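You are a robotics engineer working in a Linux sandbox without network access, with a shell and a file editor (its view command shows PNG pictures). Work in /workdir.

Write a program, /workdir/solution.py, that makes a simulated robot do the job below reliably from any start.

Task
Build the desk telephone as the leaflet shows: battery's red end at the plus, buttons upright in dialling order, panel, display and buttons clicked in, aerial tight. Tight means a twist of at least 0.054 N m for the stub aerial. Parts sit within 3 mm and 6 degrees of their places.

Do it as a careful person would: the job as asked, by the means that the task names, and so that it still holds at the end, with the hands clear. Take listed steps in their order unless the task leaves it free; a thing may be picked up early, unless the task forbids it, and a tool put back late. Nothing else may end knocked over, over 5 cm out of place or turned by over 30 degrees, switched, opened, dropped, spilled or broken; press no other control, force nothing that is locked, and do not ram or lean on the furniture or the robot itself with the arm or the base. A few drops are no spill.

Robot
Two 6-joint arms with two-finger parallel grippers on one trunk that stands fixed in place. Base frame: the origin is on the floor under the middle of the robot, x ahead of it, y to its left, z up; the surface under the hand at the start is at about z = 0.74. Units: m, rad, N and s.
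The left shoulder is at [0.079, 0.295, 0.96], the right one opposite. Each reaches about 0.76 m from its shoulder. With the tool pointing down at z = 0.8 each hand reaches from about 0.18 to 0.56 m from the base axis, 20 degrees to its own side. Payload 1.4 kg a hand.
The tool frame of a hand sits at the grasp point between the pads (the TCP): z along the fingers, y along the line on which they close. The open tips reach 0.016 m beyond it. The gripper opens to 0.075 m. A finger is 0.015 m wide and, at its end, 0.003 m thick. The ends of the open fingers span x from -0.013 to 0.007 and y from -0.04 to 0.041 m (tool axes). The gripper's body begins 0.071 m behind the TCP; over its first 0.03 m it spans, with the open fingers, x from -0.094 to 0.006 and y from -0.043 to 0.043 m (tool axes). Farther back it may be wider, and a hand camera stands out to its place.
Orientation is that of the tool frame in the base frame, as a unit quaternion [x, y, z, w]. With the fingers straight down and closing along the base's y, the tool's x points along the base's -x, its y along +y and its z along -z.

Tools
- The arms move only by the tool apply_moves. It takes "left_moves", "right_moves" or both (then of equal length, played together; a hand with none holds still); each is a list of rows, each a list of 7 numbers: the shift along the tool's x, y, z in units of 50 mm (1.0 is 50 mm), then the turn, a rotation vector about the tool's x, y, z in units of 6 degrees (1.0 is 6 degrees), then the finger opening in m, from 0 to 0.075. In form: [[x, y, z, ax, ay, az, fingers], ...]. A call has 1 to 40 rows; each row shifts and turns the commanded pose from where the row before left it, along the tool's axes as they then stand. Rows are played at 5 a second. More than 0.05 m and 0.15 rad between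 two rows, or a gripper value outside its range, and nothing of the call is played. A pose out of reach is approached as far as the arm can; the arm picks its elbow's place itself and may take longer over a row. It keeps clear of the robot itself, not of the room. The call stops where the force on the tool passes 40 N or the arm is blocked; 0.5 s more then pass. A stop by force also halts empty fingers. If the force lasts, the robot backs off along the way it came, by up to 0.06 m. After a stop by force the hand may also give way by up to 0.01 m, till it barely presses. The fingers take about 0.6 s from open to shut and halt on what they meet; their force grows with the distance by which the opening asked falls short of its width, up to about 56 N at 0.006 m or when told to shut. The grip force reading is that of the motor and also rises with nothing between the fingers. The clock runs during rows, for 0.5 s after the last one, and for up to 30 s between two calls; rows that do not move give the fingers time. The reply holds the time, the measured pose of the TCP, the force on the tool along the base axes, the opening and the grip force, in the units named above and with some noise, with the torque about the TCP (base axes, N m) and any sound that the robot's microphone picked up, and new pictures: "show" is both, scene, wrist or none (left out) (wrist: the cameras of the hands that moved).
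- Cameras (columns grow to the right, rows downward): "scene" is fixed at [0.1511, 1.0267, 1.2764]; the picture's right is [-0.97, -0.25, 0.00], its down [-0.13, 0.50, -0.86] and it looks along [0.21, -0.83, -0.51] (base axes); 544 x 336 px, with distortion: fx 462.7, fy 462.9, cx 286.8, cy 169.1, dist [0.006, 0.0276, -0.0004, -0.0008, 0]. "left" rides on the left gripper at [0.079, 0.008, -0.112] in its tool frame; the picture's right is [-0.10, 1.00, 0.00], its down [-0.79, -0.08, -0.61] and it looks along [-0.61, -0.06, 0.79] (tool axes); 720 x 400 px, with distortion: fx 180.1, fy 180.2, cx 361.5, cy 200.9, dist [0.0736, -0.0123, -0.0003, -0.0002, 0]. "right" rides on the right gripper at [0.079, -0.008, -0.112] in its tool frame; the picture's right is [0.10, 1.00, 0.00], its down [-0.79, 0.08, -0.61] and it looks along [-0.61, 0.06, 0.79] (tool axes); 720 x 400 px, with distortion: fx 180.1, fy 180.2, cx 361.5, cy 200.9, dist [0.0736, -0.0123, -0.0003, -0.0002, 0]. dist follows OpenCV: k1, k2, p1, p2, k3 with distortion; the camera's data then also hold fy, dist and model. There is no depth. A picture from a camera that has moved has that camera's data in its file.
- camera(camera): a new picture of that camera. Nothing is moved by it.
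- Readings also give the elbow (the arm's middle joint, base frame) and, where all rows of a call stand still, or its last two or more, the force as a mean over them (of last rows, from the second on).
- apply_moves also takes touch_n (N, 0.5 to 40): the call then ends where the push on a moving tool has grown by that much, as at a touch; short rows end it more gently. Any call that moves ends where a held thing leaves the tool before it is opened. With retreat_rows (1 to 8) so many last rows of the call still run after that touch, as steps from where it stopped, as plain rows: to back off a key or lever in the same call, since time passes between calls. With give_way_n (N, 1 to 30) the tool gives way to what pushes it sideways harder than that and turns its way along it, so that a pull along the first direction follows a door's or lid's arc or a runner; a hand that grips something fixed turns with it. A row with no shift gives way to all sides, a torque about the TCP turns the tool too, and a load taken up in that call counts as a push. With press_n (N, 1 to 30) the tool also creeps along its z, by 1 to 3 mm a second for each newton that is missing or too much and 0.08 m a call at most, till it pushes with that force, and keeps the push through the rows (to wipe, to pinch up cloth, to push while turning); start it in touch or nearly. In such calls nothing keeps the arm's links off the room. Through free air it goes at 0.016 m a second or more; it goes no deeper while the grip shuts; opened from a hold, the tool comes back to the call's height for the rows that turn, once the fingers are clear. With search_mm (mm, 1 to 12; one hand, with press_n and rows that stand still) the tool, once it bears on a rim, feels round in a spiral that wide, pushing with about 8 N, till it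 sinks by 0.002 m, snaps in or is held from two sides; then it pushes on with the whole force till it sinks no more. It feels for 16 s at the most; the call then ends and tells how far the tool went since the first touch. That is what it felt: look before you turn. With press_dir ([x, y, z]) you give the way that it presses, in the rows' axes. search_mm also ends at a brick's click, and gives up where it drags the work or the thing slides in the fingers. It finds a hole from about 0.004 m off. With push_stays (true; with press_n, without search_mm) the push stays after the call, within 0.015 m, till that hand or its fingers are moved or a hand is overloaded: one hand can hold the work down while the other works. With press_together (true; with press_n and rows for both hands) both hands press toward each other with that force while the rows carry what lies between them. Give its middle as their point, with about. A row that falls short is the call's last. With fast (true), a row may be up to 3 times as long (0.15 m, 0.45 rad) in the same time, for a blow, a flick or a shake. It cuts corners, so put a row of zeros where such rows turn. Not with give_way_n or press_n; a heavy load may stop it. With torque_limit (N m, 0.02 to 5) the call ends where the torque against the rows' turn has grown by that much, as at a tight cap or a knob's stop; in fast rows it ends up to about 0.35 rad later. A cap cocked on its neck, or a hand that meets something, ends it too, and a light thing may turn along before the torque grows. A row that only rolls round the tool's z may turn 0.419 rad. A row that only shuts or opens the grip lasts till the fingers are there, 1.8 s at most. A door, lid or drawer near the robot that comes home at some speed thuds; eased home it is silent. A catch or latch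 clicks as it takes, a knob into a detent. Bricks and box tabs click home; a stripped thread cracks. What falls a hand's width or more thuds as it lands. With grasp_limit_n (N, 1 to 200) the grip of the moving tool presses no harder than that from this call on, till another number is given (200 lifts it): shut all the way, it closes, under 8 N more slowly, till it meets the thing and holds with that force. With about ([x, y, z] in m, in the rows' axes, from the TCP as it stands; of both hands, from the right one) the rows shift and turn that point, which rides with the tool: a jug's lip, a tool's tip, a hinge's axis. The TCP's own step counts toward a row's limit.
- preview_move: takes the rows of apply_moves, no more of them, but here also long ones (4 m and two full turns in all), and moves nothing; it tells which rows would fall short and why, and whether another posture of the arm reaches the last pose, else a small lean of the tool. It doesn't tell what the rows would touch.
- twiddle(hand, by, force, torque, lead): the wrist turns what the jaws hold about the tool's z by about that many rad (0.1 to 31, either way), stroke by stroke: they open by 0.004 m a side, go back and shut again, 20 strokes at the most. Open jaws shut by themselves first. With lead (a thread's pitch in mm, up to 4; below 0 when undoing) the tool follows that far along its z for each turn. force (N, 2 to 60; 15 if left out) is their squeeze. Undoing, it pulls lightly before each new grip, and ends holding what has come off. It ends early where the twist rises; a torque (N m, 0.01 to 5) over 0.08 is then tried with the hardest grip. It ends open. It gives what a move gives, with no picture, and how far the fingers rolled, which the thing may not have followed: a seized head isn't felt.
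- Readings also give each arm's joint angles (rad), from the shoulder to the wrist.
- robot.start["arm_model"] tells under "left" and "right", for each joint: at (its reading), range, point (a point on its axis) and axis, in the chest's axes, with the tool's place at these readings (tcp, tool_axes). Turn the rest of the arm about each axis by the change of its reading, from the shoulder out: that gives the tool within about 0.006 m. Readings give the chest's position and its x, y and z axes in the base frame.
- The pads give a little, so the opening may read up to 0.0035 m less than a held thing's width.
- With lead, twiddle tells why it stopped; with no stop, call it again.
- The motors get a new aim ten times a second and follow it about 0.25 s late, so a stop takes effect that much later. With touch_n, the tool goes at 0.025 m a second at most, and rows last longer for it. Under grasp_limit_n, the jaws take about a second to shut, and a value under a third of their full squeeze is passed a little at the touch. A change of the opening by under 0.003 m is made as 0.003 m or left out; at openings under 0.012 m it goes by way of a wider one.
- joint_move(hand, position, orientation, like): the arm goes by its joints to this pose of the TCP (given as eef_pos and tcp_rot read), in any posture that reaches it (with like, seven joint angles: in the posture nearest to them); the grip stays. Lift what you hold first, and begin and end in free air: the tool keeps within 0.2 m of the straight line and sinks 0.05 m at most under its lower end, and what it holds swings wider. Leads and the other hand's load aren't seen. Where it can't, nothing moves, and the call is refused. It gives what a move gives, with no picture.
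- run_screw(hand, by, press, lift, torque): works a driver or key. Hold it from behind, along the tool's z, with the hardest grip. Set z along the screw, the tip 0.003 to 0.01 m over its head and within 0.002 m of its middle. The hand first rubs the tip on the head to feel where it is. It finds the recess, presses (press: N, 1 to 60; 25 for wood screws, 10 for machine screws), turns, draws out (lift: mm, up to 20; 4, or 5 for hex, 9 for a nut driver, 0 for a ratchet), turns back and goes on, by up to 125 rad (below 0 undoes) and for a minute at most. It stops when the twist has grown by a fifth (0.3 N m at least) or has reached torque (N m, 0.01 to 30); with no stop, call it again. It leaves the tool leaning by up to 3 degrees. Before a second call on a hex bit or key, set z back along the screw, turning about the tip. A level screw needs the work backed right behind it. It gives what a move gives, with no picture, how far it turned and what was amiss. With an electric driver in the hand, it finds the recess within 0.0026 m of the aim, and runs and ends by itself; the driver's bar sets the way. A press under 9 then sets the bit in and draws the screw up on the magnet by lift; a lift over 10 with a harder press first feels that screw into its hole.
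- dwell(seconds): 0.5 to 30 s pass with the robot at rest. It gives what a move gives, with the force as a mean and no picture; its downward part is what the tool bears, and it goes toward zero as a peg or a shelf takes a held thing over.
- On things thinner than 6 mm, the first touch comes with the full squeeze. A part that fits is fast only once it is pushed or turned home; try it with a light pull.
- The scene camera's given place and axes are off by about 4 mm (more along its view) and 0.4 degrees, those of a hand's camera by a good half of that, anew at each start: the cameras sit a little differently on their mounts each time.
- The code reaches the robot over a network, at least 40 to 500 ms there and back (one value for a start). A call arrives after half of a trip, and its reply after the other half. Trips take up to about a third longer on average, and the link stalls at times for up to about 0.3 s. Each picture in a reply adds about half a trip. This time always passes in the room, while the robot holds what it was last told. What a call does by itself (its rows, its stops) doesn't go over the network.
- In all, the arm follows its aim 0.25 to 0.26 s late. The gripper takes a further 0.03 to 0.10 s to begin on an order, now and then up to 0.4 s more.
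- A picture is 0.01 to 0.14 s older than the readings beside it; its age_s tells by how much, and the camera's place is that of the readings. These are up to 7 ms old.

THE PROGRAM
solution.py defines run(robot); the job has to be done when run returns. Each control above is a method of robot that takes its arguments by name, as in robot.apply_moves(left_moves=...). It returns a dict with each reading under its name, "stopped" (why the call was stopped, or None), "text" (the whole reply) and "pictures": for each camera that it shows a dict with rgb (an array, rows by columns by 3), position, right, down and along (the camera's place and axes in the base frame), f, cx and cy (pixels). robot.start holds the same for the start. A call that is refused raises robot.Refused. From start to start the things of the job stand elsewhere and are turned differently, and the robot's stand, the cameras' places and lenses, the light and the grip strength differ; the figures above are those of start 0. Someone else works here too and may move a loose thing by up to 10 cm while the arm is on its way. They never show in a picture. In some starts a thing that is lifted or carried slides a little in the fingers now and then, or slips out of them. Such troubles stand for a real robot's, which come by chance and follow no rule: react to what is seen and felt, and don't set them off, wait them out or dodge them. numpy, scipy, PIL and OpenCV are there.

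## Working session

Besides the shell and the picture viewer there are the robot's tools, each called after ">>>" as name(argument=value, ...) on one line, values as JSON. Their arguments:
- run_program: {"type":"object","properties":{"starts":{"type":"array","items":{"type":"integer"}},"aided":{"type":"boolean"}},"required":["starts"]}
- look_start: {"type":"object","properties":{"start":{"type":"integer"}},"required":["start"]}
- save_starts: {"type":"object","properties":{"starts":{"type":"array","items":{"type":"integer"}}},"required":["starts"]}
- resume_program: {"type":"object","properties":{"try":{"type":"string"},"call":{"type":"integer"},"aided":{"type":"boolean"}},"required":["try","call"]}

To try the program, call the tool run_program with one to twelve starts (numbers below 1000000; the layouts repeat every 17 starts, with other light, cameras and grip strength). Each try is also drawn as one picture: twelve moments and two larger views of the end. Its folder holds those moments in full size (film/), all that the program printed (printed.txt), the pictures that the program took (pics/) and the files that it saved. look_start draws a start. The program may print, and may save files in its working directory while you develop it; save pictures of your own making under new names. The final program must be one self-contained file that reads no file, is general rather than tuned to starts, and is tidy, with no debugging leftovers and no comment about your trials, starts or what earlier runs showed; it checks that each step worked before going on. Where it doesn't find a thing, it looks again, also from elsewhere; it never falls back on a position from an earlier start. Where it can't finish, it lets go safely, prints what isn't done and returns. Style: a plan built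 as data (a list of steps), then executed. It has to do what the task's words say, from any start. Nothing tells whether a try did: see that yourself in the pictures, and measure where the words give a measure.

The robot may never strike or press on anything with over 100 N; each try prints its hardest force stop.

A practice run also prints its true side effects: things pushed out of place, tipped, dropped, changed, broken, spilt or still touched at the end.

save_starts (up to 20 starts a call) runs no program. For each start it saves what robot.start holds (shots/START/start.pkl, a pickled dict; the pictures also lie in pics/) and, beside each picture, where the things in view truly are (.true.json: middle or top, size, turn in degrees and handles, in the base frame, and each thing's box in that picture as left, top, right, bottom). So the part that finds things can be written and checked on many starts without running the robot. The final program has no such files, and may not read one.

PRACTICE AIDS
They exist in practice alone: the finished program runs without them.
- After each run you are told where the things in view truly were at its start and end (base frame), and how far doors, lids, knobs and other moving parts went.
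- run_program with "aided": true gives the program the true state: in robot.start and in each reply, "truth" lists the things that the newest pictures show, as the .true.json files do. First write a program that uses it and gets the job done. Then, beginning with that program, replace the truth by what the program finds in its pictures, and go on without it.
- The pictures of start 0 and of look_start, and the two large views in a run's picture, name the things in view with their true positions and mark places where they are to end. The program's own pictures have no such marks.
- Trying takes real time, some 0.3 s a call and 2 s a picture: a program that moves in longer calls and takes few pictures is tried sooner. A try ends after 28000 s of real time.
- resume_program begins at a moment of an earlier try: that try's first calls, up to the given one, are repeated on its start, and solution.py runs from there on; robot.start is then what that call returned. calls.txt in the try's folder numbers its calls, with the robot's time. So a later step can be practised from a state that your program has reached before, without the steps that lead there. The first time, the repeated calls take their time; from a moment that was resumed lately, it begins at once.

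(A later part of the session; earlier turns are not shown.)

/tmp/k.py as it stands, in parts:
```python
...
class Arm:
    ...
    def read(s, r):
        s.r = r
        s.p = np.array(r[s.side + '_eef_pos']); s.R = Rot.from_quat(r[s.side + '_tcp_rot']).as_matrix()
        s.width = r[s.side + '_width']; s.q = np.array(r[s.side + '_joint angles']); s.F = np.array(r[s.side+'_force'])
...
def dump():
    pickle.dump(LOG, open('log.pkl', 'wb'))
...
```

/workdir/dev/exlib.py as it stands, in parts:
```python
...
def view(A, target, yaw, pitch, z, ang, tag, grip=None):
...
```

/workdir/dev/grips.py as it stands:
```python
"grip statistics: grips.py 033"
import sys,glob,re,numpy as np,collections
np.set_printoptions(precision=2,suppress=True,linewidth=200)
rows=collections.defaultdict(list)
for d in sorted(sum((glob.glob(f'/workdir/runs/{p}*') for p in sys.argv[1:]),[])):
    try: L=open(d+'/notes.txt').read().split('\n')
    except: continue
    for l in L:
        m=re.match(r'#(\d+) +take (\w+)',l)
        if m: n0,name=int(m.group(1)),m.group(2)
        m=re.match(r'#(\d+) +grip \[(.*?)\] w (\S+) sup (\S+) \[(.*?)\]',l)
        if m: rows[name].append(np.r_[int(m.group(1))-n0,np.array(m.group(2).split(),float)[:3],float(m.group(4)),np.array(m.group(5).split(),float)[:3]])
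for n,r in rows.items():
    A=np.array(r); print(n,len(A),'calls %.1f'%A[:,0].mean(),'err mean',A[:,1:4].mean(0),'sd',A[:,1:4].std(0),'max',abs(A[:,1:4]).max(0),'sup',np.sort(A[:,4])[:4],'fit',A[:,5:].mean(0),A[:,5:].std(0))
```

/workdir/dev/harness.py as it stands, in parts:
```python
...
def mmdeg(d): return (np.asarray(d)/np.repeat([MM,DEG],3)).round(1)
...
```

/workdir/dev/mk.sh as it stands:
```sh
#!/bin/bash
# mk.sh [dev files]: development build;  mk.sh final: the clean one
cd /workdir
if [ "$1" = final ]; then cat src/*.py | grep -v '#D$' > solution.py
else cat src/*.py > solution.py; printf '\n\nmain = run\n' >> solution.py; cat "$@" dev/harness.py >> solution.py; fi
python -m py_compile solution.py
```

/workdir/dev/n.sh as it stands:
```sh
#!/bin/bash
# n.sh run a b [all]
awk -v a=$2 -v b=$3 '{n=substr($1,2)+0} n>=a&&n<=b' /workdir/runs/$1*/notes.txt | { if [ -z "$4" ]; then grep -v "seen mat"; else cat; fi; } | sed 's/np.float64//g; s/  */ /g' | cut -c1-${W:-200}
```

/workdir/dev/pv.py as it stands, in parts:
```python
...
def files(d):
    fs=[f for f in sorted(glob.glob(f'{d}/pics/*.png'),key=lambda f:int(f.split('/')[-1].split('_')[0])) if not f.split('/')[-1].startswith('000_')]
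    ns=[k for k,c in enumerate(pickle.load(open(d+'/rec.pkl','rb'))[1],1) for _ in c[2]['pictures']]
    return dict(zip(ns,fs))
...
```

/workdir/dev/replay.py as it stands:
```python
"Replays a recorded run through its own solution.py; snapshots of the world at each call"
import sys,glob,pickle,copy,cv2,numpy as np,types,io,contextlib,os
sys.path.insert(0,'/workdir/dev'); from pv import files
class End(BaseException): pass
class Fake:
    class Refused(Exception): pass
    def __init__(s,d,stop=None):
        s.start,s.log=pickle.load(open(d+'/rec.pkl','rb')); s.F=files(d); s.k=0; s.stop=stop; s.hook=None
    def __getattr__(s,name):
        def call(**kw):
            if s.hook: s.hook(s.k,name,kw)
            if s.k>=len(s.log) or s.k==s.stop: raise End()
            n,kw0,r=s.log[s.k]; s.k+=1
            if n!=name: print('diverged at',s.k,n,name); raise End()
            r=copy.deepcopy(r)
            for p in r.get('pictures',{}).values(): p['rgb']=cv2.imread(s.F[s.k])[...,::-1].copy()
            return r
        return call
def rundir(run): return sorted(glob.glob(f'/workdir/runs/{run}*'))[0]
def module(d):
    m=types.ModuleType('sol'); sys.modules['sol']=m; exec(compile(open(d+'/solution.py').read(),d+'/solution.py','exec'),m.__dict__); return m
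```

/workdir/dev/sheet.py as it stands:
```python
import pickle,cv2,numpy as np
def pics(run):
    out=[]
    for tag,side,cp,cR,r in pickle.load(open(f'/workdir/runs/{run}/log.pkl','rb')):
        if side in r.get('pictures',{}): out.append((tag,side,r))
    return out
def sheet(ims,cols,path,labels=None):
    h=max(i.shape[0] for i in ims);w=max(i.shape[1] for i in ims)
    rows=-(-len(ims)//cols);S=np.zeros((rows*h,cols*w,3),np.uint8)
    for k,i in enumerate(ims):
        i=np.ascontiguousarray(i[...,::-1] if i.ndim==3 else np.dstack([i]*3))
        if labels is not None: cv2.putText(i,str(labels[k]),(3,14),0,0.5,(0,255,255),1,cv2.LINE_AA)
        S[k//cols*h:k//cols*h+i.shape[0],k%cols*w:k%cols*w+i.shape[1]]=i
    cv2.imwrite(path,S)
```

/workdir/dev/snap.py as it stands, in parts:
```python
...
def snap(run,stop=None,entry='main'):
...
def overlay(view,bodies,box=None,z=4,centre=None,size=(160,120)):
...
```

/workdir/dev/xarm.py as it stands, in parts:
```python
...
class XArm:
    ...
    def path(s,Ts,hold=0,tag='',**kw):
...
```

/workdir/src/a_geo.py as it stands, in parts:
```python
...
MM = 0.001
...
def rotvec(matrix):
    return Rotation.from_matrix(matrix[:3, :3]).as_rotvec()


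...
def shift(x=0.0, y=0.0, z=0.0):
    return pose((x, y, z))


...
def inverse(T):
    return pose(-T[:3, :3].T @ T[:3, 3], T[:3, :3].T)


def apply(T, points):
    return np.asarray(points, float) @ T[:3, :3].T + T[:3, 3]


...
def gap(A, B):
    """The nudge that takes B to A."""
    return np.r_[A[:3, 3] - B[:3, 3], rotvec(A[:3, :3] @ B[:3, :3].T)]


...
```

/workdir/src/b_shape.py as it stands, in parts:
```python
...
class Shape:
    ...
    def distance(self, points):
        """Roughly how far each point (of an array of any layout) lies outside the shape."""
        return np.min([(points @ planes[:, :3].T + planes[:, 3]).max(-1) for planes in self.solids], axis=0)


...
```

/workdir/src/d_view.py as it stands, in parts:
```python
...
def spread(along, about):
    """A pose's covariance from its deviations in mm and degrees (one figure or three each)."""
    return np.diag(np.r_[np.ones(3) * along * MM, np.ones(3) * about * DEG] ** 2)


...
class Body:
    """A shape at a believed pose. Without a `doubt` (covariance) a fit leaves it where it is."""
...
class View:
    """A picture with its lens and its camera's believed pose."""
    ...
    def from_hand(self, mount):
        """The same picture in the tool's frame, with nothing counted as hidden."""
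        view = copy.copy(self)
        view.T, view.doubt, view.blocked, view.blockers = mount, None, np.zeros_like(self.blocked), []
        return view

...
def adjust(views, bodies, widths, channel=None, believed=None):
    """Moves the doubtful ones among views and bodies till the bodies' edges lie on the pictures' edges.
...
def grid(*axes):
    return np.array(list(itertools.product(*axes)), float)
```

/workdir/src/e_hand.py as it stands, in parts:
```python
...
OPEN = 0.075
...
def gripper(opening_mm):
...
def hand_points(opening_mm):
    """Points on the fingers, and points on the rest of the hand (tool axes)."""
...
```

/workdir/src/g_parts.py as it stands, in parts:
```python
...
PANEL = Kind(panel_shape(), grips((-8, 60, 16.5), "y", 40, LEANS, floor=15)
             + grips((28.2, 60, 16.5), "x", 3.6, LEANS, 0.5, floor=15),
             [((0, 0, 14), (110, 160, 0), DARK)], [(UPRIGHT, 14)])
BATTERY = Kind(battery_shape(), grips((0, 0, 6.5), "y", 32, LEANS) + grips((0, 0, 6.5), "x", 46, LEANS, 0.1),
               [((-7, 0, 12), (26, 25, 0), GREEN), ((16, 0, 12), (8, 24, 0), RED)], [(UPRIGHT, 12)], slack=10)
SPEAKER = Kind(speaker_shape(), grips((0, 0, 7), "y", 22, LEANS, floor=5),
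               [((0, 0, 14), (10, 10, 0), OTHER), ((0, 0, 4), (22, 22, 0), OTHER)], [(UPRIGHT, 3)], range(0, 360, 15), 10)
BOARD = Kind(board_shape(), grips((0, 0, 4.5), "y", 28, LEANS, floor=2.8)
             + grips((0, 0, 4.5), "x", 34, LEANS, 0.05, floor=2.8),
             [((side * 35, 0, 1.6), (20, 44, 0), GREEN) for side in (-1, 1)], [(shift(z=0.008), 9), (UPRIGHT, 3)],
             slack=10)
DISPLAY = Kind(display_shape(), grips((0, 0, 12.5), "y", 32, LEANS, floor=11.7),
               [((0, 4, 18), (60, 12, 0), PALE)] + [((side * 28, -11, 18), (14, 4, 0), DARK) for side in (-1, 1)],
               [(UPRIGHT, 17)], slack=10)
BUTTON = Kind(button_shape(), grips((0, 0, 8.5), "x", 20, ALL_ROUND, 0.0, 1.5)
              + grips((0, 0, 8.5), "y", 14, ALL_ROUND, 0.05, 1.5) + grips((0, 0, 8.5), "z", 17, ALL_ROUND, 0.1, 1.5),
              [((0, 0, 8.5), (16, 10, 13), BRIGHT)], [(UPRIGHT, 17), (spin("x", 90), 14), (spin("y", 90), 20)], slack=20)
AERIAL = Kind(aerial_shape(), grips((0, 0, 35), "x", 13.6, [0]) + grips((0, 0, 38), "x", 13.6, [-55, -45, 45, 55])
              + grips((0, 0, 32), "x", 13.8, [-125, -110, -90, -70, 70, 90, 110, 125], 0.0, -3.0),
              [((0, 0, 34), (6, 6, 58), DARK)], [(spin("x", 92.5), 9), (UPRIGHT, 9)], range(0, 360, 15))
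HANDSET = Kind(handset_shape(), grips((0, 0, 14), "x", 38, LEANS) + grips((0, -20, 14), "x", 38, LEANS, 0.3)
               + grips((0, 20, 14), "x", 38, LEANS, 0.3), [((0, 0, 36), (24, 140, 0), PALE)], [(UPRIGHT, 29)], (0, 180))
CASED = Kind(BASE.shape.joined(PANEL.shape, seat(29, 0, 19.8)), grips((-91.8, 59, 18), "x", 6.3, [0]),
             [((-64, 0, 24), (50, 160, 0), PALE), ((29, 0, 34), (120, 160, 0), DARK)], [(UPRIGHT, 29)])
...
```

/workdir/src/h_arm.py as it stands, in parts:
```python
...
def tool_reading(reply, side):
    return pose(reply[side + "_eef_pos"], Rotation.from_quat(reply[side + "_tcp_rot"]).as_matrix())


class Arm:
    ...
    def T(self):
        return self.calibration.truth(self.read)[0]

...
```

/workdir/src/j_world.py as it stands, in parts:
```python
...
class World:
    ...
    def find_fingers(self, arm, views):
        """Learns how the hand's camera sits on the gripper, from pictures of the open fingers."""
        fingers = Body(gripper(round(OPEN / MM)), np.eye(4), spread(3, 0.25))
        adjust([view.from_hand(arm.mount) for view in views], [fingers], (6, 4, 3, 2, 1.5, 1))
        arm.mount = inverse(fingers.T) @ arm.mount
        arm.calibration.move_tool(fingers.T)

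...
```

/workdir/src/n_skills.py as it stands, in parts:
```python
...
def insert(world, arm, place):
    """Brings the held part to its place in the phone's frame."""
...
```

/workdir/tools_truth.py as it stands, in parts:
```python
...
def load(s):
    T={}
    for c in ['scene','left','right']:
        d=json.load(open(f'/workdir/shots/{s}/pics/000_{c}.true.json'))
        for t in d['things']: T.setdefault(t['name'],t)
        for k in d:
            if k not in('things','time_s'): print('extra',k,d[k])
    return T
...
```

```bash
cd /workdir; grep -h TROUBLE runs/035_start127/notes.txt | cut -c1-100; W=150 dev/n.sh 035_start127 14 130 | grep -v "sway\|press" | head -90
```

```text
#40 TROUBLE fit the speaker the speaker sits badly in the fingers
#48 TROUBLE fit the speaker the fingers missed the speaker
#57 TROUBLE fit the speaker the left arm was held up: stopped in row 4 (left hand): the held thing l
#66 TROUBLE fit the speaker the fingers missed the speaker
#101 TROUBLE fit the battery the fingers missed the battery
#111 TROUBLE fit the battery the fingers missed the battery
#705 TROUBLE fit button * the fingers missed the button *
#716 TROUBLE fit button * the fingers missed the button *
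#30 base 0.43/0.51 0.18/0.18 0.15/0.21 0.15/0.14
#30 panel 0.72/0.54 0.20/0.19 0.18/0.22 0.17/0.19
#30 handset 0.54/0.67 0.31/0.25 0.30/0.23 0.29/0.18
#30 board 0.55/0.57
#30 display 0.51/0.53 0.14/0.17 0.12/0.15 0.11/0.16
#30 battery 0.72/0.50 0.10/0.16
#30 speaker 0.71/0.77 0.23/0.21 0.20/0.26 0.20/0.29
#30 aerial 0.39/0.59 0.22/0.19 0.18/0.21 0.17/0.17
#30 button 1 0.77/0.63 0.73/0.58 0.72/0.57 0.72/0.38 0.72/0.57 0.71/0.63 0.70/0.54 0.66/0.53 0.65/0.51 0.62/0.59 0.61/0.47 0.60/0.50 0.59/0.40 0.30/0.
#30 base 0.43/0.55 0.18/0.19 0.15/0.21 0.15/0.14
#30 panel 0.72/0.59 0.20/0.19 0.18/0.23 0.17/0.31
#30 handset 0.55/0.70 0.31/0.26 0.30/0.19 0.29/0.22
#30 board 0.57/0.64
#30 display 0.54/0.56 0.13/0.19 0.12/0.17 0.12/0.14
#30 battery 0.73/0.53 0.10/0.16
#30 speaker 0.69/0.78 0.22/0.23 0.20/0.29 0.20/0.24
#30 aerial 0.40/0.65 0.24/0.19 0.19/0.21 0.16/0.33
#30 button 1 0.78/0.74 0.77/0.50 0.76/0.62 0.75/0.59 0.75/0.56 0.74/0.60 0.73/0.61 0.71/0.60 0.71/0.61 0.70/0.65 0.69/0.56 0.67/0.62 0.64/0.69 0.29/0.
#30 STEP set the base in place
#30 bench 233 now 1.10 best [1.1 1.46 1.53]
#30 choice 0 [ 0.44 -0.03] -176 1.1 1.1 ((3.60279619273153), np.int64(0))
#30 choice 9 [ 0.46 -0.03] 180 2.18 2.18 ((3.60279619273153), np.int64(0))
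#30 choice 36 [ 0.47 -0.01] -165 2.59 2.59 ((3.60279619273153), np.int64(0))
#30 choice 3 [ 0.44 -0.01] 90 3.04 3.7 ((3.60279619273153), np.int64(0))
#30 choice 43 [0.47 0. ] 165 3.23 3.23 ((3.60279619273153), np.int64(0))
#30 STEP fit the speaker
#30 hop speaker 0.07 None [0 0]
#33 take speaker left lean 6 sup 0.73 [ 0.5 -0. 0. 1. -0. -0.9]
#38 grip [-1.2 -0.4 -1. -0.4 -0.1 0.2] w 19.6 sup 0.36 [ 0.5 -0.2 0.1 0. 0. 0. ] sz 0.50
#40 TROUBLE fit the speaker the speaker sits badly in the fingers
#42 hop speaker 0.06 None [0 0]
#44 take speaker left lean 15 sup 0.76 [ 1. 0. -0. 0.2 -0.1 0.7]
#48 TROUBLE fit the speaker the fingers missed the speaker
#52 check speaker 0.77 [-0.08 0.77 -0.75]
#52 hop speaker 0.05 None [0 0]
#54 take speaker left lean 13 sup 0.78 [ 0.1 -0.4 0. -0.3 -0. 0.2]
#57 SHORT [-1.2 0.4 -2.9 0.2 0.9 0.2] stopped in row 4 (left hand): the held thing left the tool; the commanded pose is now the measured one
#57 TROUBLE fit the speaker the left arm was held up: stopped in row 4 (left hand): the held thing left the tool; the commanded pose is now the measur
#61 check speaker 0.85 [-1.6 -0.96 1.92]
#61 hop speaker 0.07 None [0 0]
#63 take speaker left lean 16 sup 0.75 [ 0.7 -0.5 -0.1 -0.2 0.1 -1.6]
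#66 TROUBLE fit the speaker the fingers missed the speaker
#70 check speaker 0.76 [-0.13 0.67 -1.27]
#70 hop speaker 0.05 None [0 0]
#72 take speaker left lean 14 sup 0.77 [ 0.3 -0.4 -0.1 -0.6 -0. 0.2]
#76 grip [-0.5 -0.6 0.3 -0.1 0.1 0.2] w 19.6 sup 0.51 [-0.2 -1.1 0.1 0.2 -0.1 0. ] sz 0.36
#80 held 0.44 -> 0.57 [-0.2 -0.7 0.4 0.1 -1.2 0. ] 0.10
#80 sight off [-3.4 -1.6 20.3 0.2 0.3 0.2] push 0.7
#82 held 0.41 -> 0.49 [-0.1 -0.7 0.4 0.2 -0.8 0. ] 0.07
#82 sight off [-0.3 -0.4 10. -0.2 -0.1 0.2] push 1.01
#84 settled in 2 [-0. -0.6 0.2 -0.2 -0.1 0.2]
#85 kin [ 0.1 -0.6 -1.1 -0.2 -0.1 0.2] 
#88 held 0.36 -> 0.41 [-0.3 0.1 -0. -0. -2.1 0. ] 0.02
#88 sight off [ 0.4 -0.3 -1.3 -0.1 -0.3 0.1] push 8.27
#92 done speaker 0.76 [ 1.5 1.1 2.5 -1. 1.7 -0.7] 3.3 []
#94 done speaker 0.64 [ 0.4 0.2 0.4 -2.7 1.4 -2.6] 1.2 []
#94 STEP fit the battery
#94 hop battery 0.50 None [0 0]
#96 take battery left lean 10 sup 0.81 [-0.1 -0.4 -0.1 -0.9 0.4 0.8]
#101 TROUBLE fit the battery the fingers missed the battery
#105 check battery 0.78 [ 1.11 -1.16 0.69]
#105 hop battery 0.47 None [0 0]
#107 take battery left lean 10 sup 0.82 [-0.4 -0.6 -0.3 -0.9 0.6 0.1]
#111 TROUBLE fit the battery the fingers missed the battery
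#115 check battery 0.24 [-1.59 3.37 0.33]
#121 battery 0.67/0.69 0.08/0.24
#121 hop battery 1.01 None [0 0]
#123 take battery left lean 29 sup 0.75 [ 0.4 -0.5 -0.2 -0.7 0.8 -1.8]
#128 grip [-0.9 0.4 -0.8 0. -0.1 0.1] w 44.8 sup 0.61 [-0.5 -0.5 -0.2 0. 0.1 0. ] sz 0.54
```

```bash
cd /workdir; cat > dev/widths.py <<'E'
import sys,pickle,glob
for d in sorted(sum((glob.glob(f'/workdir/runs/{p}*') for p in sys.argv[1:]),[])):
    s,log=pickle.load(open(d+'/rec.pkl','rb')); L=open(d+'/notes.txt').read().split('\n'); out=[]
    for l in L:
        if 'fingers missed' in l or 'left the tool' in l and 'TROUBLE' in l:
            n=int(l.split()[0][1:]); name,kw,r=log[n-1]; side='left' if 'left_moves' in kw else 'right'
            print(d[-12:],n,l.split('TROUBLE')[1][:40],side,'w',r[side+'_width'],'F',r[side+'_grip_force'],'before',log[n-2][2][side+'_width'],'dt %.1f'%(r['t']-log[n-2][2]['t']))
E
python dev/widths.py 035; python dev/grips.py 035 | tail -20
```

```text
035_start122 990  lay the handset in its cradle the finge left w 0.0431 F 51.8 before 0.0661 dt 1.9
035_start122 999  lay the handset in its cradle the finge left w 0.0431 F 52.0 before 0.0661 dt 2.1
035_start122 1008  lay the handset in its cradle the finge left w 0.0414 F 51.6 before 0.0661 dt 1.9
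035_start122 1022  lay the handset in its cradle the finge left w 0.0431 F 52.1 before 0.0661 dt 1.9
035_start127 48  fit the speaker the fingers missed the  left w 0.0 F 41.4 before 0.0504 dt 1.8
035_start127 57  fit the speaker the left arm was held u left w 0.0 F 41.0 before 0.0336 dt 1.9
035_start127 66  fit the speaker the fingers missed the  left w 0.0 F 40.9 before 0.0497 dt 1.6
035_start127 101  fit the battery the fingers missed the  left w 0.0 F 39.4 before 0.0577 dt 1.8
035_start127 111  fit the battery the fingers missed the  left w 0.0 F 36.6 before 0.0749 dt 1.8
035_start127 705  fit button * the fingers missed the but left w 0.0 F 40.7 before 0.0486 dt 1.8
035_start127 716  fit button * the fingers missed the but left w 0.0 F 39.4 before 0.0479 dt 1.8
035_start129 642  fit button 0 the right arm was held up: right w 0.0 F 39.1 before 0.0189 dt 4.4
base 5 calls 4.4 err mean [-0.34  0.44 -0.  ] sd [0.48 0.29 1.02] max [1.  0.7 1.6] sup [0.63 0.68 0.7  0.72] fit [0.1  0.04 0.06] [0.21 0.05 0.22]
speaker 7 calls 4.7 err mean [-0.09 -0.09 -0.17] sd [0.62 0.43 0.9 ] max [1.2 0.7 1.8] sup [0.36 0.51 0.53 0.55] fit [ 0.03 -0.1   0.13] [0.21 0.42 0.16]
battery 6 calls 5.3 err mean [ 0.15 -0.27 -0.12] sd [0.49 0.53 0.79] max [0.9 1.  1.2] sup [0.56 0.61 0.69 0.69] fit [-0.05  0.02  0.12] [0.27 0.28 0.31]
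board 10 calls 4.2 err mean [ 0.1  -0.12  0.34] sd [0.6  0.45 0.69] max [1.1 0.7 1.6] sup [0.55 0.58 0.65 0.65] fit [-0.25  0.01 -0.03] [0.44 0.09 0.36]
panel 7 calls 5.0 err mean [-0.3  -0.2   0.09] sd [0.37 0.43 0.69] max [0.8 0.9 1.6] sup [0.49 0.54 0.56 0.61] fit [-0.11 -0.19 -0.09] [0.37 0.64 0.26]
display 10 calls 4.6 err mean [-0.19 -0.19  0.02] sd [0.4  0.46 0.79] max [0.7 1.  1.4] sup [0.67 0.71 0.73 0.74] fit [ 0.09 -0.02  0.03] [0.19 0.06 0.34]
button 152 calls 4.7 err mean [ 0.18 -0.03  0.15] sd [0.58 0.53 0.77] max [1.4 1.3 2.7] sup [0.27 0.29 0.31 0.34] fit [-0.25 -0.    0.12] [0.69 0.08 0.24]
aerial 16 calls 4.9 err mean [ 0.08  0.01 -0.03] sd [0.53 0.64 0.87] max [1.1 1.1 2.1] sup [0.43 0.5  0.53 0.54] fit [-0.09 -0.07  0.1 ] [0.21 0.19 0.1 ]
handset 6 calls 6.8 err mean [ 0.25 -0.18 -0.53] sd [0.62 0.69 0.83] max [1.2 1.2 1.4] sup [0.53 0.61 0.64 0.65] fit [ 0.05 -0.22  0.12] [0.73 0.51 0.19]
```

```bash
cd /workdir; export OMP_NUM_THREADS=1 OPENBLAS_NUM_THREADS=1; cat src/e_hand.py; cat > dev/t_hand.py <<'E'
"t_hand.py RUN calls...: gripper and parts over the pictures"
import sys; sys.path.insert(0,'/workdir/dev')
from snap import *
run=sys.argv[1]; calls=list(map(int,sys.argv[2:]))
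m,S=snap(run,max(calls)+1); ims=[]
for n in calls:
    s=S[n]; G=m.Body(m.gripper(round(s.width/m.MM)),s.tool); v=copy.copy(s.view); v.blocked=v.blocked*0; v.blockers=[]
    B=[G]+[m.Body(s.shape[k],s.tool@s.hold if k==s.held else T) for k,T in s.T.items() if T is not None and (k==s.held or np.linalg.norm(T[:3,3]-s.tool[:3,3])<.09)]
    ims.append(np.vstack([overlay(v,b,z=4,centre=s.tool[:3,3],size=(150,110)) for b in ([],B)]))
    print(n,s.side,(s.mount[:3,3]*1e3).round(1),(m.rotvec(s.mount)/m.DEG).round(1),s.width)
cv2.imwrite('/tmp/a.png',np.hstack(ims)[...,::-1])
E
python dev/t_hand.py 035_start127 33 38 76
```

```text
# ---------------------------------------------------------------- the gripper (tool axes)

OPEN = 0.075
TIP = 0.015


@functools.lru_cache(maxsize=None)
def gripper(opening_mm):
    shape = Shape(2.0)
    sections = [(15, -6.5, 3.0), (-1, -20, 5.5), (-30, -46, 13), (-58, -92, 22)]
    for side in (-1, 1):
        def at(x, thickness, z):
            return x, side * (opening_mm / 2 + thickness), z

        for pair in zip(sections, sections[1:]):
            shape.solid([at(x, t, z) for z, back, thickness in pair for x in (back, 6.5) for t in (0, thickness)],
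                        edges=False)
        front, inward = (1, 0, 0), (0, -side, 0)
        shape.edge(at(6.4, 3.15, 13.5), at(6.4, 5.36, 0), front, front)
        shape.edge(at(6.4, 5.36, -1), at(6.4, 9.72, -19), front, front)
        shape.edge(at(6.4, 0.15, 15), at(6.4, 3.15, 15), front, front, weight=3)
        shape.edge(at(5.4, 0.15, 15), at(-4.1, 0.15, 15), inward, inward)
        shape.edge(at(-8.6, 0.15, 12), at(-31, 0.87, -15), inward, inward)
    reach = max(44, opening_mm / 2 + 23)
    shape.box(-94, 7, -reach, reach, -72, -57, edges=False)
    shape.box(-94, 4, -46, 46, -95, -72, edges=False)
    shape.box(-76, -12, -32, 32, -150, -95, edges=False)
    return shape.done()


@functools.lru_cache(maxsize=None)
def hand_points(opening_mm):
    """Points on the fingers, and points on the rest of the hand (tool axes)."""
    fingers = [(x, side * (opening_mm / 2 + share * np.interp(-z, [-15, 1, 30, 58], [3.2, 5.5, 13, 22])), z)
               for z in (15, 11, 7, 2, -4, -11, -19, -28, -38, -48) for side in (-1, 1) for share in (0.3, 1)
               for x in np.linspace(-6.3 - 0.86 * (15 - z), 6.4, 4)]
    reach = max(46, opening_mm / 2 + 23)
    body = np.vstack([grid(np.linspace(-94, 7, 6), np.linspace(-reach, reach, 6), [-57]),
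                      grid([-94, 7], np.linspace(-reach, reach, 4), [-75, -95]),
                      grid([65, 85, 105], [-28, -9, 9, 28], [-98]), grid([105], [-28, 0, 28], [-118, -138])])
    return np.array(fingers) * MM, body * MM


def gripper_mask(view, tool, opening):
    """Where the hand's camera sees its own gripper."""
    mask = np.zeros_like(view.blocked)
    for corners in gripper(round(opening / MM)).corners:
        between = (corners[:, None] + corners).reshape(-1, 3) / 2
        cv2.fillConvexPoly(mask, cv2.convexHull(view.project(apply(tool, between)).round().astype(np.int32)), 1)
    mask[:5] = 1
    return cv2.dilate(mask, np.ones((5, 5), np.uint8))
33 left [  78.4    6.8 -115.4] [-28.5 -31.3  91.6] 0.05
38 left [  78.4    6.8 -115.4] [-28.5 -31.3  91.6] 0.0196
76 left [  78.4    6.8 -115.4] [-28.5 -31.3  91.6] 0.0196
```

View /tmp/a.png

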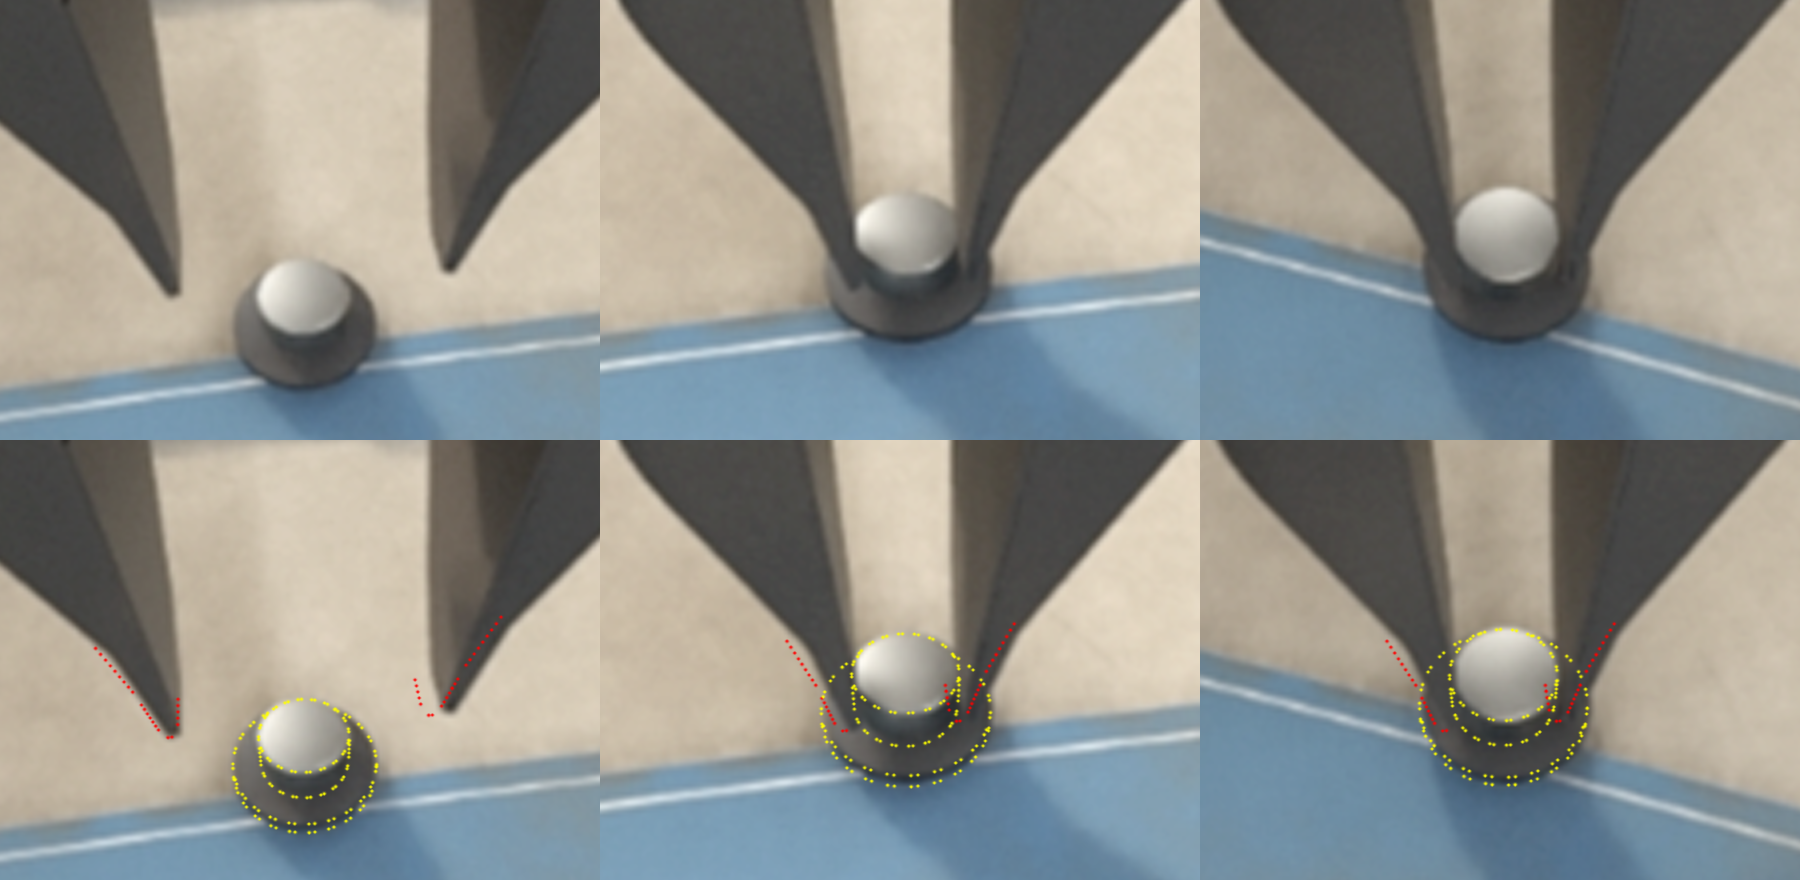

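```bash
cd /workdir; export OMP_NUM_THREADS=1 OPENBLAS_NUM_THREADS=1; cat > dev/t_fing.py <<'E'
"collects each hand's survey pictures of the recorded runs"
import sys; sys.path.insert(0,'/workdir/dev')
from replay import *
m=module('/workdir'); out={}
for d in sorted(glob.glob('/workdir/runs/03*')):
    if not os.path.exists(d+'/rec.pkl'): continue
    st,log=pickle.load(open(d+'/rec.pkl','rb')); F=files(d)
    for side in ('left','right'):
        P=[]
        for k,(n,kw,r) in enumerate(log[:34],1):
            if side in r.get('pictures',{}) and len(P)<7 and r[side+'_width']>.073: P.append({**r['pictures'][side],'rgb':cv2.imread(F[k])[...,::-1].copy()})
        mount=m.inverse(m.tool_reading(st,side))@m.View(st['pictures'][side]).T
        if len(P)==7: out[d[-12:],side]=(mount,P,r[side+'_width'])
pickle.dump(out,open('/tmp/fing.pkl','wb')); print(len(out))
E
python dev/t_fing.py; cat > dev/t_fing2.py <<'E'
import sys; sys.path.insert(0,'/workdir/dev')
from replay import *
m=module('/workdir'); globals().update({k:v for k,v in m.__dict__.items() if k[0]!='_' and k not in('run','main')})
np.set_printoptions(precision=1,suppress=True,linewidth=200)
D=pickle.load(open('/tmp/fing.pkl','rb'))
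for k,(mount,P,w) in D.items():
    V=[View(p).from_hand(mount) for p in P]
    f=Body(gripper(75),np.eye(4),spread(3,.25)); s=adjust(V,[f],(6,4,3,2,1.5,1))[0][0]
    best=(s,f.T)
    for d in grid([-3,0,3],[-3,0,3],[-3,0,3])[::2]*MM:
        g=Body(gripper(75),shift(*d),spread(3,.25)); t=adjust(V,[g],(3,2,1.5,1),believed={g:np.eye(4)})[0][0]
        if t>best[0]: best=(t,g.T)
    print(*k,'%.2f'%s,mmdeg(gap(f.T,np.eye(4))),*(('   BETTER %.2f'%best[0],mmdeg(gap(best[1],np.eye(4)))) if best[0]>s+.01 else ()))
E
python dev/t_fing2.py
```

```text
50
032_start102 left 0.89 [ 0.2  0.5 -1.3  0.2 -0.1 -0.3]
032_start102 right 0.87 [ 1.2 -3.2 -1.8  0.2  0.   0.2]
032_start103 left 0.84 [-4.  -0.4 -0.  -0.  -0.1  0.1]
032_start103 right 0.90 [-1.2  0.7  1.9  0.1 -0.1  0.1]
032_start104 left 0.86 [-1.8 -3.3  2.9 -0.1 -0.  -0.2]
032_start104 right 0.89 [-3.1  1.1 -0.1  0.1 -0.1  0.2]
032_start105 left 0.86 [ 3.4 -2.1 -3.9  0.   0.1 -0.2]
032_start105 right 0.88 [-4.   0.8  5.   0.1  0.   0. ]
032_start106 left 0.90 [ 1.2  0.5 -0.8 -0.  -0.2 -0.1]
032_start106 right 0.91 [-0.2 -0.2 -3.8  0.1  0.1 -0. ]
032_start107 left 0.80 [-0.8 -1.6  2.5 -0.1 -0.1  0.3]
032_start107 right 0.91 [-0.6 -2.3  1.6  0.1  0.   0.1]
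032_start108 left 0.84 [ 1.9 -0.9 -0.  -0.  -0.   0. ]
032_start108 right 0.91 [ 0.6 -1.9  0.8 -0.1 -0.1  0.2]
033_start109 left 0.80 [-3.6 -2.9  0.5 -0.  -0.   0.2]
033_start109 right 0.91 [ 0.  -1.9  0.4  0.1 -0.1  0.3]
033_start110 left 0.82 [-0.8 -2.5 -0.9 -0.  -0.1  0. ]
033_start110 right 0.89 [ 1.4  3.2 -0.2  0.1 -0.1  0. ]
033_start111 left 0.84 [-0.3 -1.3 -4.3 -0.  -0.1  0.1]
033_start111 right 0.91 [-3.1 -0.4  0.2  0.  -0.1  0. ]
033_start112 left 0.88 [-1.  -2.4  1.  -0.   0.   0.1]
033_start112 right 0.90 [-3.9  0.8  4.  -0.  -0.1  0.1]
033_start113 left 0.86 [-2.8 -1.7 -1.4 -0.  -0.1  0.2]
033_start113 right 0.92 [-3.4  1.2  2.8 -0.  -0.2 -0. ]
033_start114 left 0.89 [-1.1 -2.6 -1.   0.  -0.2  0.1]
033_start114 right 0.90 [-1.9  0.4  0.5  0.1  0.  -0. ]
034_start115 left 0.80 [-2.4 -2.   2.4 -0.   0.1  0.1]
034_start115 right 0.93 [-2.6  1.1  1.3 -0.  -0.1  0.4]
034_start116 left 0.89 [-1.5 -0.7 -0.1  0.  -0.1  0. ]
034_start116 right 0.92 [-4.1  2.2  6.6  0.2  0.1 -0.1]
034_start117 left 0.92 [-7.2 -2.7  5.1 -0.1  0.1  0.2]
034_start117 right 0.92 [-1.   0.9  0.7  0.2  0.1 -0.3]
034_start118 left 0.77 [ 1.9  0.8 -1.9 -0.1  0.  -0.1]
034_start118 right 0.91 [-4.1 -0.6  0.9  0.  -0.1 -0.1]
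034_start120 left 0.91 [ 1.1  0.1 -2.4 -0.  -0.1  0. ]
034_start120 right 0.86 [-4.3  0.4 -1.2  0.2 -0.1  0.1]
034_start121 left 0.85 [-2.2  2.7 -0.3  0.1 -0.2  0.1]
034_start121 right 0.90 [-6.9 -1.2  2.5  0.1 -0.2 -0.1]
035_start122 left 0.81 [-0.8  0.1  1.3 -0.1  0.1  0.1]
035_start122 right 0.89 [ 0.  -2.8 -0.8  0.1  0.  -0.2]
035_start124 left 0.84 [ 2.6 -0.5 -4.2 -0.   0.  -0.1]
035_start124 right 0.83 [-3.8  0.3  3.9  0.2  0.  -0.1]
035_start126 left 0.78 [ 1.3 -1.2 -1.3  0.1 -0.1  0.2]
035_start126 right 0.88 [ 1.   0.1  0.5  0.2 -0.1  0. ]
035_start127 left 0.56 [1.8 0.3 3.  0.1 0.  0.1]    BETTER 0.81 [ 5.8 -1.5 -4.4  0.1 -0.   0.1]
035_start127 right 0.88 [ 1.1  0.5 -3.3  0.  -0.1  0. ]
035_start128 left 0.84 [ 1.3 -0.4 -0.4  0.   0.  -0.1]
035_start128 right 0.88 [ 1.  -1.2 -0.8  0.2  0.1  0.1]
035_start129 left 0.87 [-2.5 -0.9  0.2  0.2 -0.2  0. ]
035_start129 right 0.87 [-1.6  1.7  2.6  0.1 -0.1  0. ]
```

```bash
cd /workdir; export OMP_NUM_THREADS=1 OPENBLAS_NUM_THREADS=1; python - <<'E'
def sub(f,a,b,n=1):
    s=open('src/'+f).read(); assert s.count(a)==n,(f,a,s.count(a)); open('src/'+f,'w').write(s.replace(a,b))
sub('j_world.py','''        fingers = Body(gripper(round(OPEN / MM)), np.eye(4), spread(3, 0.25))
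        adjust([view.from_hand(arm.mount) for view in views], [fingers], (6, 4, 3, 2, 1.5, 1))
''','''        views = [view.from_hand(arm.mount) for view in views]
        trials = [Body(gripper(round(OPEN / MM)), shift(*guess * MM), spread(3, 0.25)) for guess in grid(*[(-4, 0, 4)] * 3)]
        fingers = max(trials, key=lambda trial: adjust(views, [trial], (4, 3, 2, 1.5, 1), believed={trial: np.eye(4)})[0][0])
''')
E
W=150 dev/n.sh 035_start122 975 1061 | grep -v "sway\|press" | head -60; cd dev; python pv.py 035_start122 3 2 210,100,300,250 986 994 1003; cd ..
```

```text
#975 SHORT [ 0.3 2.8 2.6 -6. 2. -94. ] stopped in row 3 (left hand): the torque grew by the amount asked; the commanded pose is now the measured one
#975 stroke 0.03 18.9 0.012 0.01 -0.11 [4.9, -2.0, 3.3] stopped in row 3 ( []
#978 run up [-2.2 -0.1 1.2]
#980 run up [-1.1 -0.9 0. ]
#982 SHORT [ -0.7 2.7 2. -5.3 2.1 -94.7] stopped in row 3 (left hand): the torque grew by the amount asked; the commanded pose is now the measured one
#982 stroke 0.04 18.9 0.012 0.01 -0.15 [4.2, -2.8, 3.2] stopped in row 3 ( []
#984 STEP lay the handset in its cradle
#984 hop handset 1.87 None [0 0]
#986 take handset left lean 29 sup 0.56 [ 0.2 -0.1 -0.1 -0.2 0.1 0.3]
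#990 TROUBLE lay the handset in its cradle the fingers missed the handset
#994 check handset 0.81 [-0.24 0.6 -0.05]
#994 hop handset 1.88 None [0 0]
#996 take handset left lean 29 sup 0.55 [ 0.2 -0.6 0.1 -0.2 0.1 -0.1]
#999 TROUBLE lay the handset in its cradle the fingers missed the handset
#1003 check handset 0.81 [ 0.97 0.43 -0.08]
#1003 hop handset 1.21 None [0 0]
#1005 take handset left lean 29 sup 0.55 [-0.1 -1.1 0.1 -0.2 0.1 -0.1]
#1008 TROUBLE lay the handset in its cradle the fingers missed the handset
#1012 check handset 0.71 [-1.17 1.51 0.31]
#1012 hop handset 1.31 None [0 0]
#1014 take handset left lean 20 sup 0.55 [ 1. 0.5 0.2 -0.1 0.1 -0.1]
#1017 SHORT [ 4. -2.1 -10.7 -1. 1.1 -2.7] 
#1022 TROUBLE lay the handset in its cradle the fingers missed the handset
#1026 check handset 0.06 [-3.39 -1.52 -0.46]
#1032 handset 0.59/0.66 0.33/0.18 0.27/0.23 0.24/0.26
#1032 hop handset 0.94 None [0 0]
#1034 take handset left lean 29 sup 0.61 [ 4.5 2.7 0.8 -0.1 0.2 -0.1]
#1040 grip [-0.2 -0.3 0.3 0.2 -0.5 0.1] w 37.5 sup 0.61 [ 1.6 0.3 -0.2 -0. -0.3 0.2] sz 0.39
#1043 held 0.56 -> 0.59 [ 0.1 0.1 -0.4 0.1 0.1 -0.1] 0.01
#1043 sight off [-1.5 2.5 22.7 0.6 0.4 -0. ] push -0.49
#1045 held 0.63 -> 0.67 [ 0. 0.1 -0.2 -0.1 -0.1 -0.1] 0.01
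#1045 sight off [ 1.3 1.1 14.9 0.2 -0.4 0. ] push 0.68
#1048 settled in 3 [ 0.4 0.3 0.4 -0.1 -0.5 -0.1]
#1049 kin [-0.1 0.1 2.9 -0.1 -0.3 0. ] 
#1053 held 0.58 -> 0.60 [ 0.1 0. -0. -0.3 -0.1 0.1] 0.01
#1053 sight off [-0.1 -0.9 0.6 -0.2 -0.4 -0.1] push 8.65
#1057 done handset 0.64 [ 0.3 -0.9 0.2 0.2 -0.4 -0.1] 1.0 []
#1057 STEP take the hands clear
```

View /tmp/a.png

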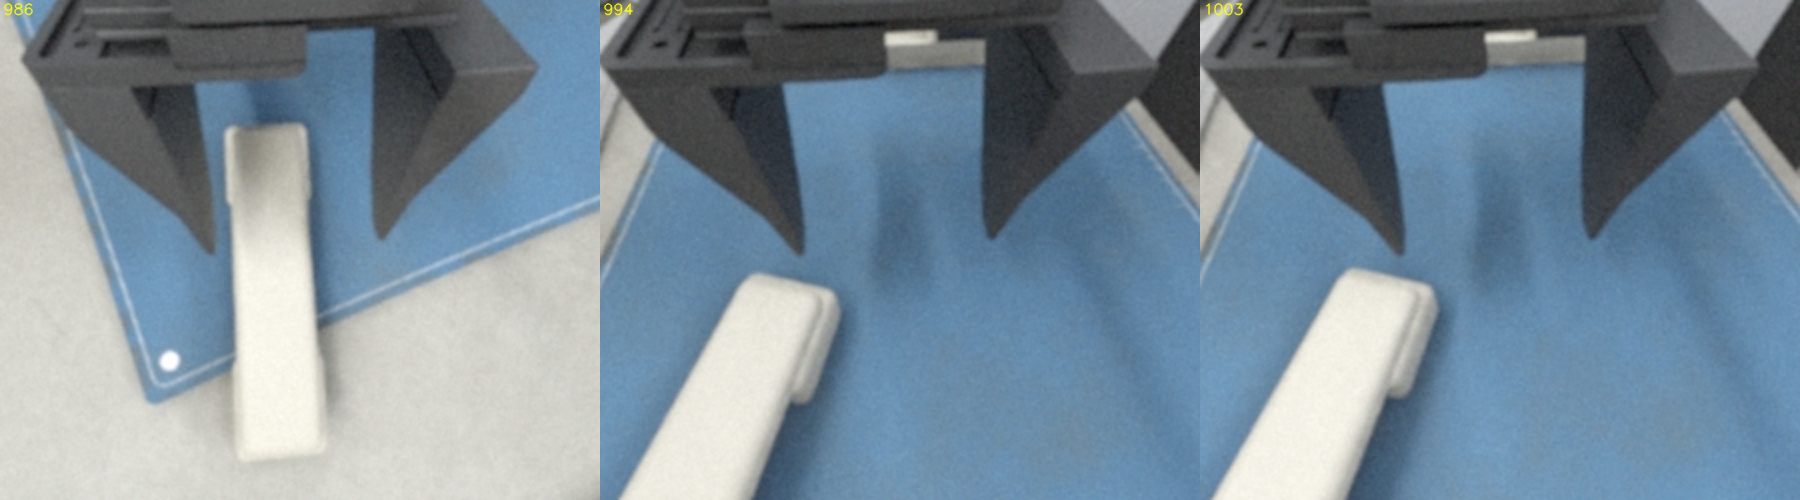

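```bash
cd /workdir; export OMP_NUM_THREADS=1 OPENBLAS_NUM_THREADS=1; dev/mk.sh; grep -n "def distance" -A12 src/b_shape.py; python - <<'E'
import sys; sys.path.insert(0,'/workdir/dev')
from replay import *
m=module('/workdir'); globals().update({k:v for k,v in m.__dict__.items() if k[0]!='_' and k not in('run','main')})
np.set_printoptions(precision=1,suppress=True,linewidth=200)
for n in 'BASE PANEL BATTERY SPEAKER BOARD DISPLAY BUTTON AERIAL HANDSET CASED'.split():
    K=globals()[n]; d=np.array([K.shape.distance(apply(T,hand_points(round(w/MM))[0])).min() for T,w in zip(K.tools,K.widths)])/MM
    print(n,len(d),d if n!='BUTTON' else d.min())
E
```

```text
118:    def distance(self, points):
119-        """Roughly how far each point (of an array of any layout) lies outside the shape."""
120-        return np.min([(points @ planes[:, :3].T + planes[:, 3]).max(-1) for planes in self.solids], axis=0)
121-
122-
123-def rectangle(x, y, width, length):
124-    return np.array([(-1, -1), (1, -1), (1, 1), (-1, 1)]) * [width / 2, length / 2] + [x, y]
125-
126-
127-def circle(x, y, radius, sides=16):
128-    turns = (np.arange(sides) + 0.5) * 2 * np.pi / sides
129-    return np.c_[x + radius * np.cos(turns), y + radius * np.sin(turns)]
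BASE 64 [ 0.8  0.8  0.8  0.8  0.8  0.8  0.8  0.8  0.8  0.8  0.8  0.8  0.8  0.8  0.8  0.8  0.8  0.8  0.8  0.8  0.8  0.8  0.8  0.8  0.8  0.8  0.8  0.8  0.8  0.8  0.8  0.8  0.8  0.8  0.8  0.8  0.8  0.8  0.8
  0.8 -0.7  0.6  0.8  0.8  0.8  0.8  0.8  0.8  0.8  0.8  0.8  0.8  0.8  0.8  0.8  0.8 -0.7  0.8  0.8  0.8  0.8  0.8  0.8  0.8]
PANEL 32 [1.  1.  1.  1.  1.  1.  1.  1.  1.  1.  1.  1.  1.  1.  1.  1.  0.9 0.9 1.1 1.1 1.1 1.1 1.1 1.1 0.9 0.9 1.1 1.1 1.1 1.1 1.1 1.1]
BATTERY 32 [1. 1. 1. 1. 1. 1. 1. 1. 1. 1. 1. 1. 1. 1. 1. 1. 1. 1. 1. 1. 1. 1. 1. 1. 1. 1. 1. 1. 1. 1. 1. 1.]
SPEAKER 16 [1.1 1.1 1.1 1.1 1.1 1.1 1.1 1.1 1.1 1.1 1.1 1.1 1.1 1.1 1.1 1.1]
BOARD 32 [1. 1. 1. 1. 1. 1. 1. 1. 1. 1. 1. 1. 1. 1. 1. 1. 1. 1. 1. 1. 1. 1. 1. 1. 1. 1. 1. 1. 1. 1. 1. 1.]
DISPLAY 16 [1. 1. 1. 1. 1. 1. 1. 1. 1. 1. 1. 1. 1. 1. 1. 1.]
BUTTON 216 0.9599999999999939
AERIAL 26 [ 1.4  1.4  1.2  1.3  1.3  1.2  1.2  1.3  1.3  1.2 -0.4  0.1  1.2  1.1  1.1  1.2  1.2  1.2 -0.4  0.1  1.2  1.1  1.1  1.2  1.2  1.2]
HANDSET 46 [ 1.1  1.5  1.5  1.5  1.5  1.3  1.3  1.3  1.1  1.5  1.5  1.5  1.5  1.3  1.3  1.3  1.5  1.5  1.5  1.5  1.3  1.3  1.3 -1.5 -1.3 -0.3  1.5  1.5  1.3  1.3  1.3 -1.5 -1.3 -0.3  1.5  1.5  1.3  1.3  1.3
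  1.5  1.5  1.5  1.5  1.3  1.3  1.3]
CASED 2 [0.9 0.9]
```

```bash
cd /workdir; grep -n TROUBLE runs/035_start124/notes.txt | cut -c1-90; n=$(grep "STEP fit button 9" runs/035_start124/notes.txt | tr -d '#' | cut -d' ' -f1); W=170 dev/n.sh 035_start124 $n $((n+60)) | head -50
```

```text
175:#154 TROUBLE fit the display the display is not where it was
539:#622 TROUBLE fit button 9 the right arm was held up: stopped in row 3 (right hand): th
543:#626 TROUBLE fit button 9 the right arm was held up: stopped in row 3 (right hand): th
#610 STEP fit button 9
#610 hop button 9 2.41 58 [108. 12.]
#613 take button 9 right lean 30 sup 0.88 [ 0.1 0.3 0.1 0.1 -0.2 -1.2]
#617 grip [ 0.9 0.7 -0. 0.1 -0.2 0.1] w 19.0 sup 0.93 [ 1.1 -0. 0.5 -0. -0. 0. ] sz 0.35
#620 held 0.43 -> 0.64 [-17.4 -0. -0.7 -0. -28.8 0.1] 3.43
#622 SHORT [ 6.9 0.5 -16.4 -0.9 -3.3 2.1] stops so far: 1, the hardest at 41 N | stopped in row 3 (right hand): the force on the tool passed its limit at 41 N (the readin
#622 TROUBLE fit button 9 the right arm was held up: stopped in row 3 (right hand): the force on the tool passed its limit at 41 N (the readings are from after the stop);
#625 held 0.10 -> 0.52 [-12. 0. 1.1 0. -36.6 -0.1] 3.12
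#626 SHORT [ 1.4 -2.6 -5.6 -0.6 -0.1 -1.2] stops so far: 2, the hardest at 54 N | stopped in row 3 (right hand): the force on the tool passed its limit at 54 N (the readi
#626 TROUBLE fit button 9 the right arm was held up: stopped in row 3 (right hand): the force on the tool passed its limit at 54 N (the readings are from after the stop);
#629 MEND [ 5.2 9.7 3.4 3.4 -1.9 0. ]
#629 held 0.17 -> 0.64 [14.8 0. 6.7 -0. 34. 0. ] 6.73
#631 put z 3.1 12.0 tilt 24
#635 lies 0.39 [ 1.6 -0.3 0. -0.4 0.2 -3. ]
#639 check button 9 0.02 [-1.07 -0.59 -0.02]
#645 button 9 0.67/0.64
#647 study button 9 [0. 0.] 1 seen
#647 hop button 9 0.52 None [12. 12.]
#649 take button 9 right lean 9 sup 0.86 [ 0.2 0.2 0.1 -0.6 -2. 0.3]
#655 grip [ 1. 0. 0.4 -0. -0.2 0.6] w 19.0 sup 0.76 [-0.1 0. -0. -0. -0.2 -0. ] sz 0.26
#658 held 0.65 -> 0.69 [ 0.4 0. -0.1 -0. 0.7 0.1] 0.01
#658 sight off [ 1.5 3.6 29.3 2.3 -0.9 -0.6] push 1.23
#660 held 0.72 -> 0.75 [ 0.3 0. 0. 0. 0.5 -0. ] 0.01
#660 sight off [-0.6 -1.1 11.1 -0.3 0. -0.1] push 0.91
#663 settled in 3 [-0.2 0.1 0.8 -0. -0.1 0.1]
#664 kin [-0.1 -0.2 1.3 -0.4 -0.2 0. ] stops so far: 2, the hardest at 54 N
#665 press 1.9 [-1.73, -1.71, 5.19] [288.5 17.4 797.5] heard: snap | stops so far: 2, the hardest at 54 N
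#669 done button 9 0.86 [-0.9 -0.4 1. -3.4 4.6 0.1] 1.4 ['snap']
#669 STEP fit button *
#669 hop button * 2.49 15 [48. 48.]
```

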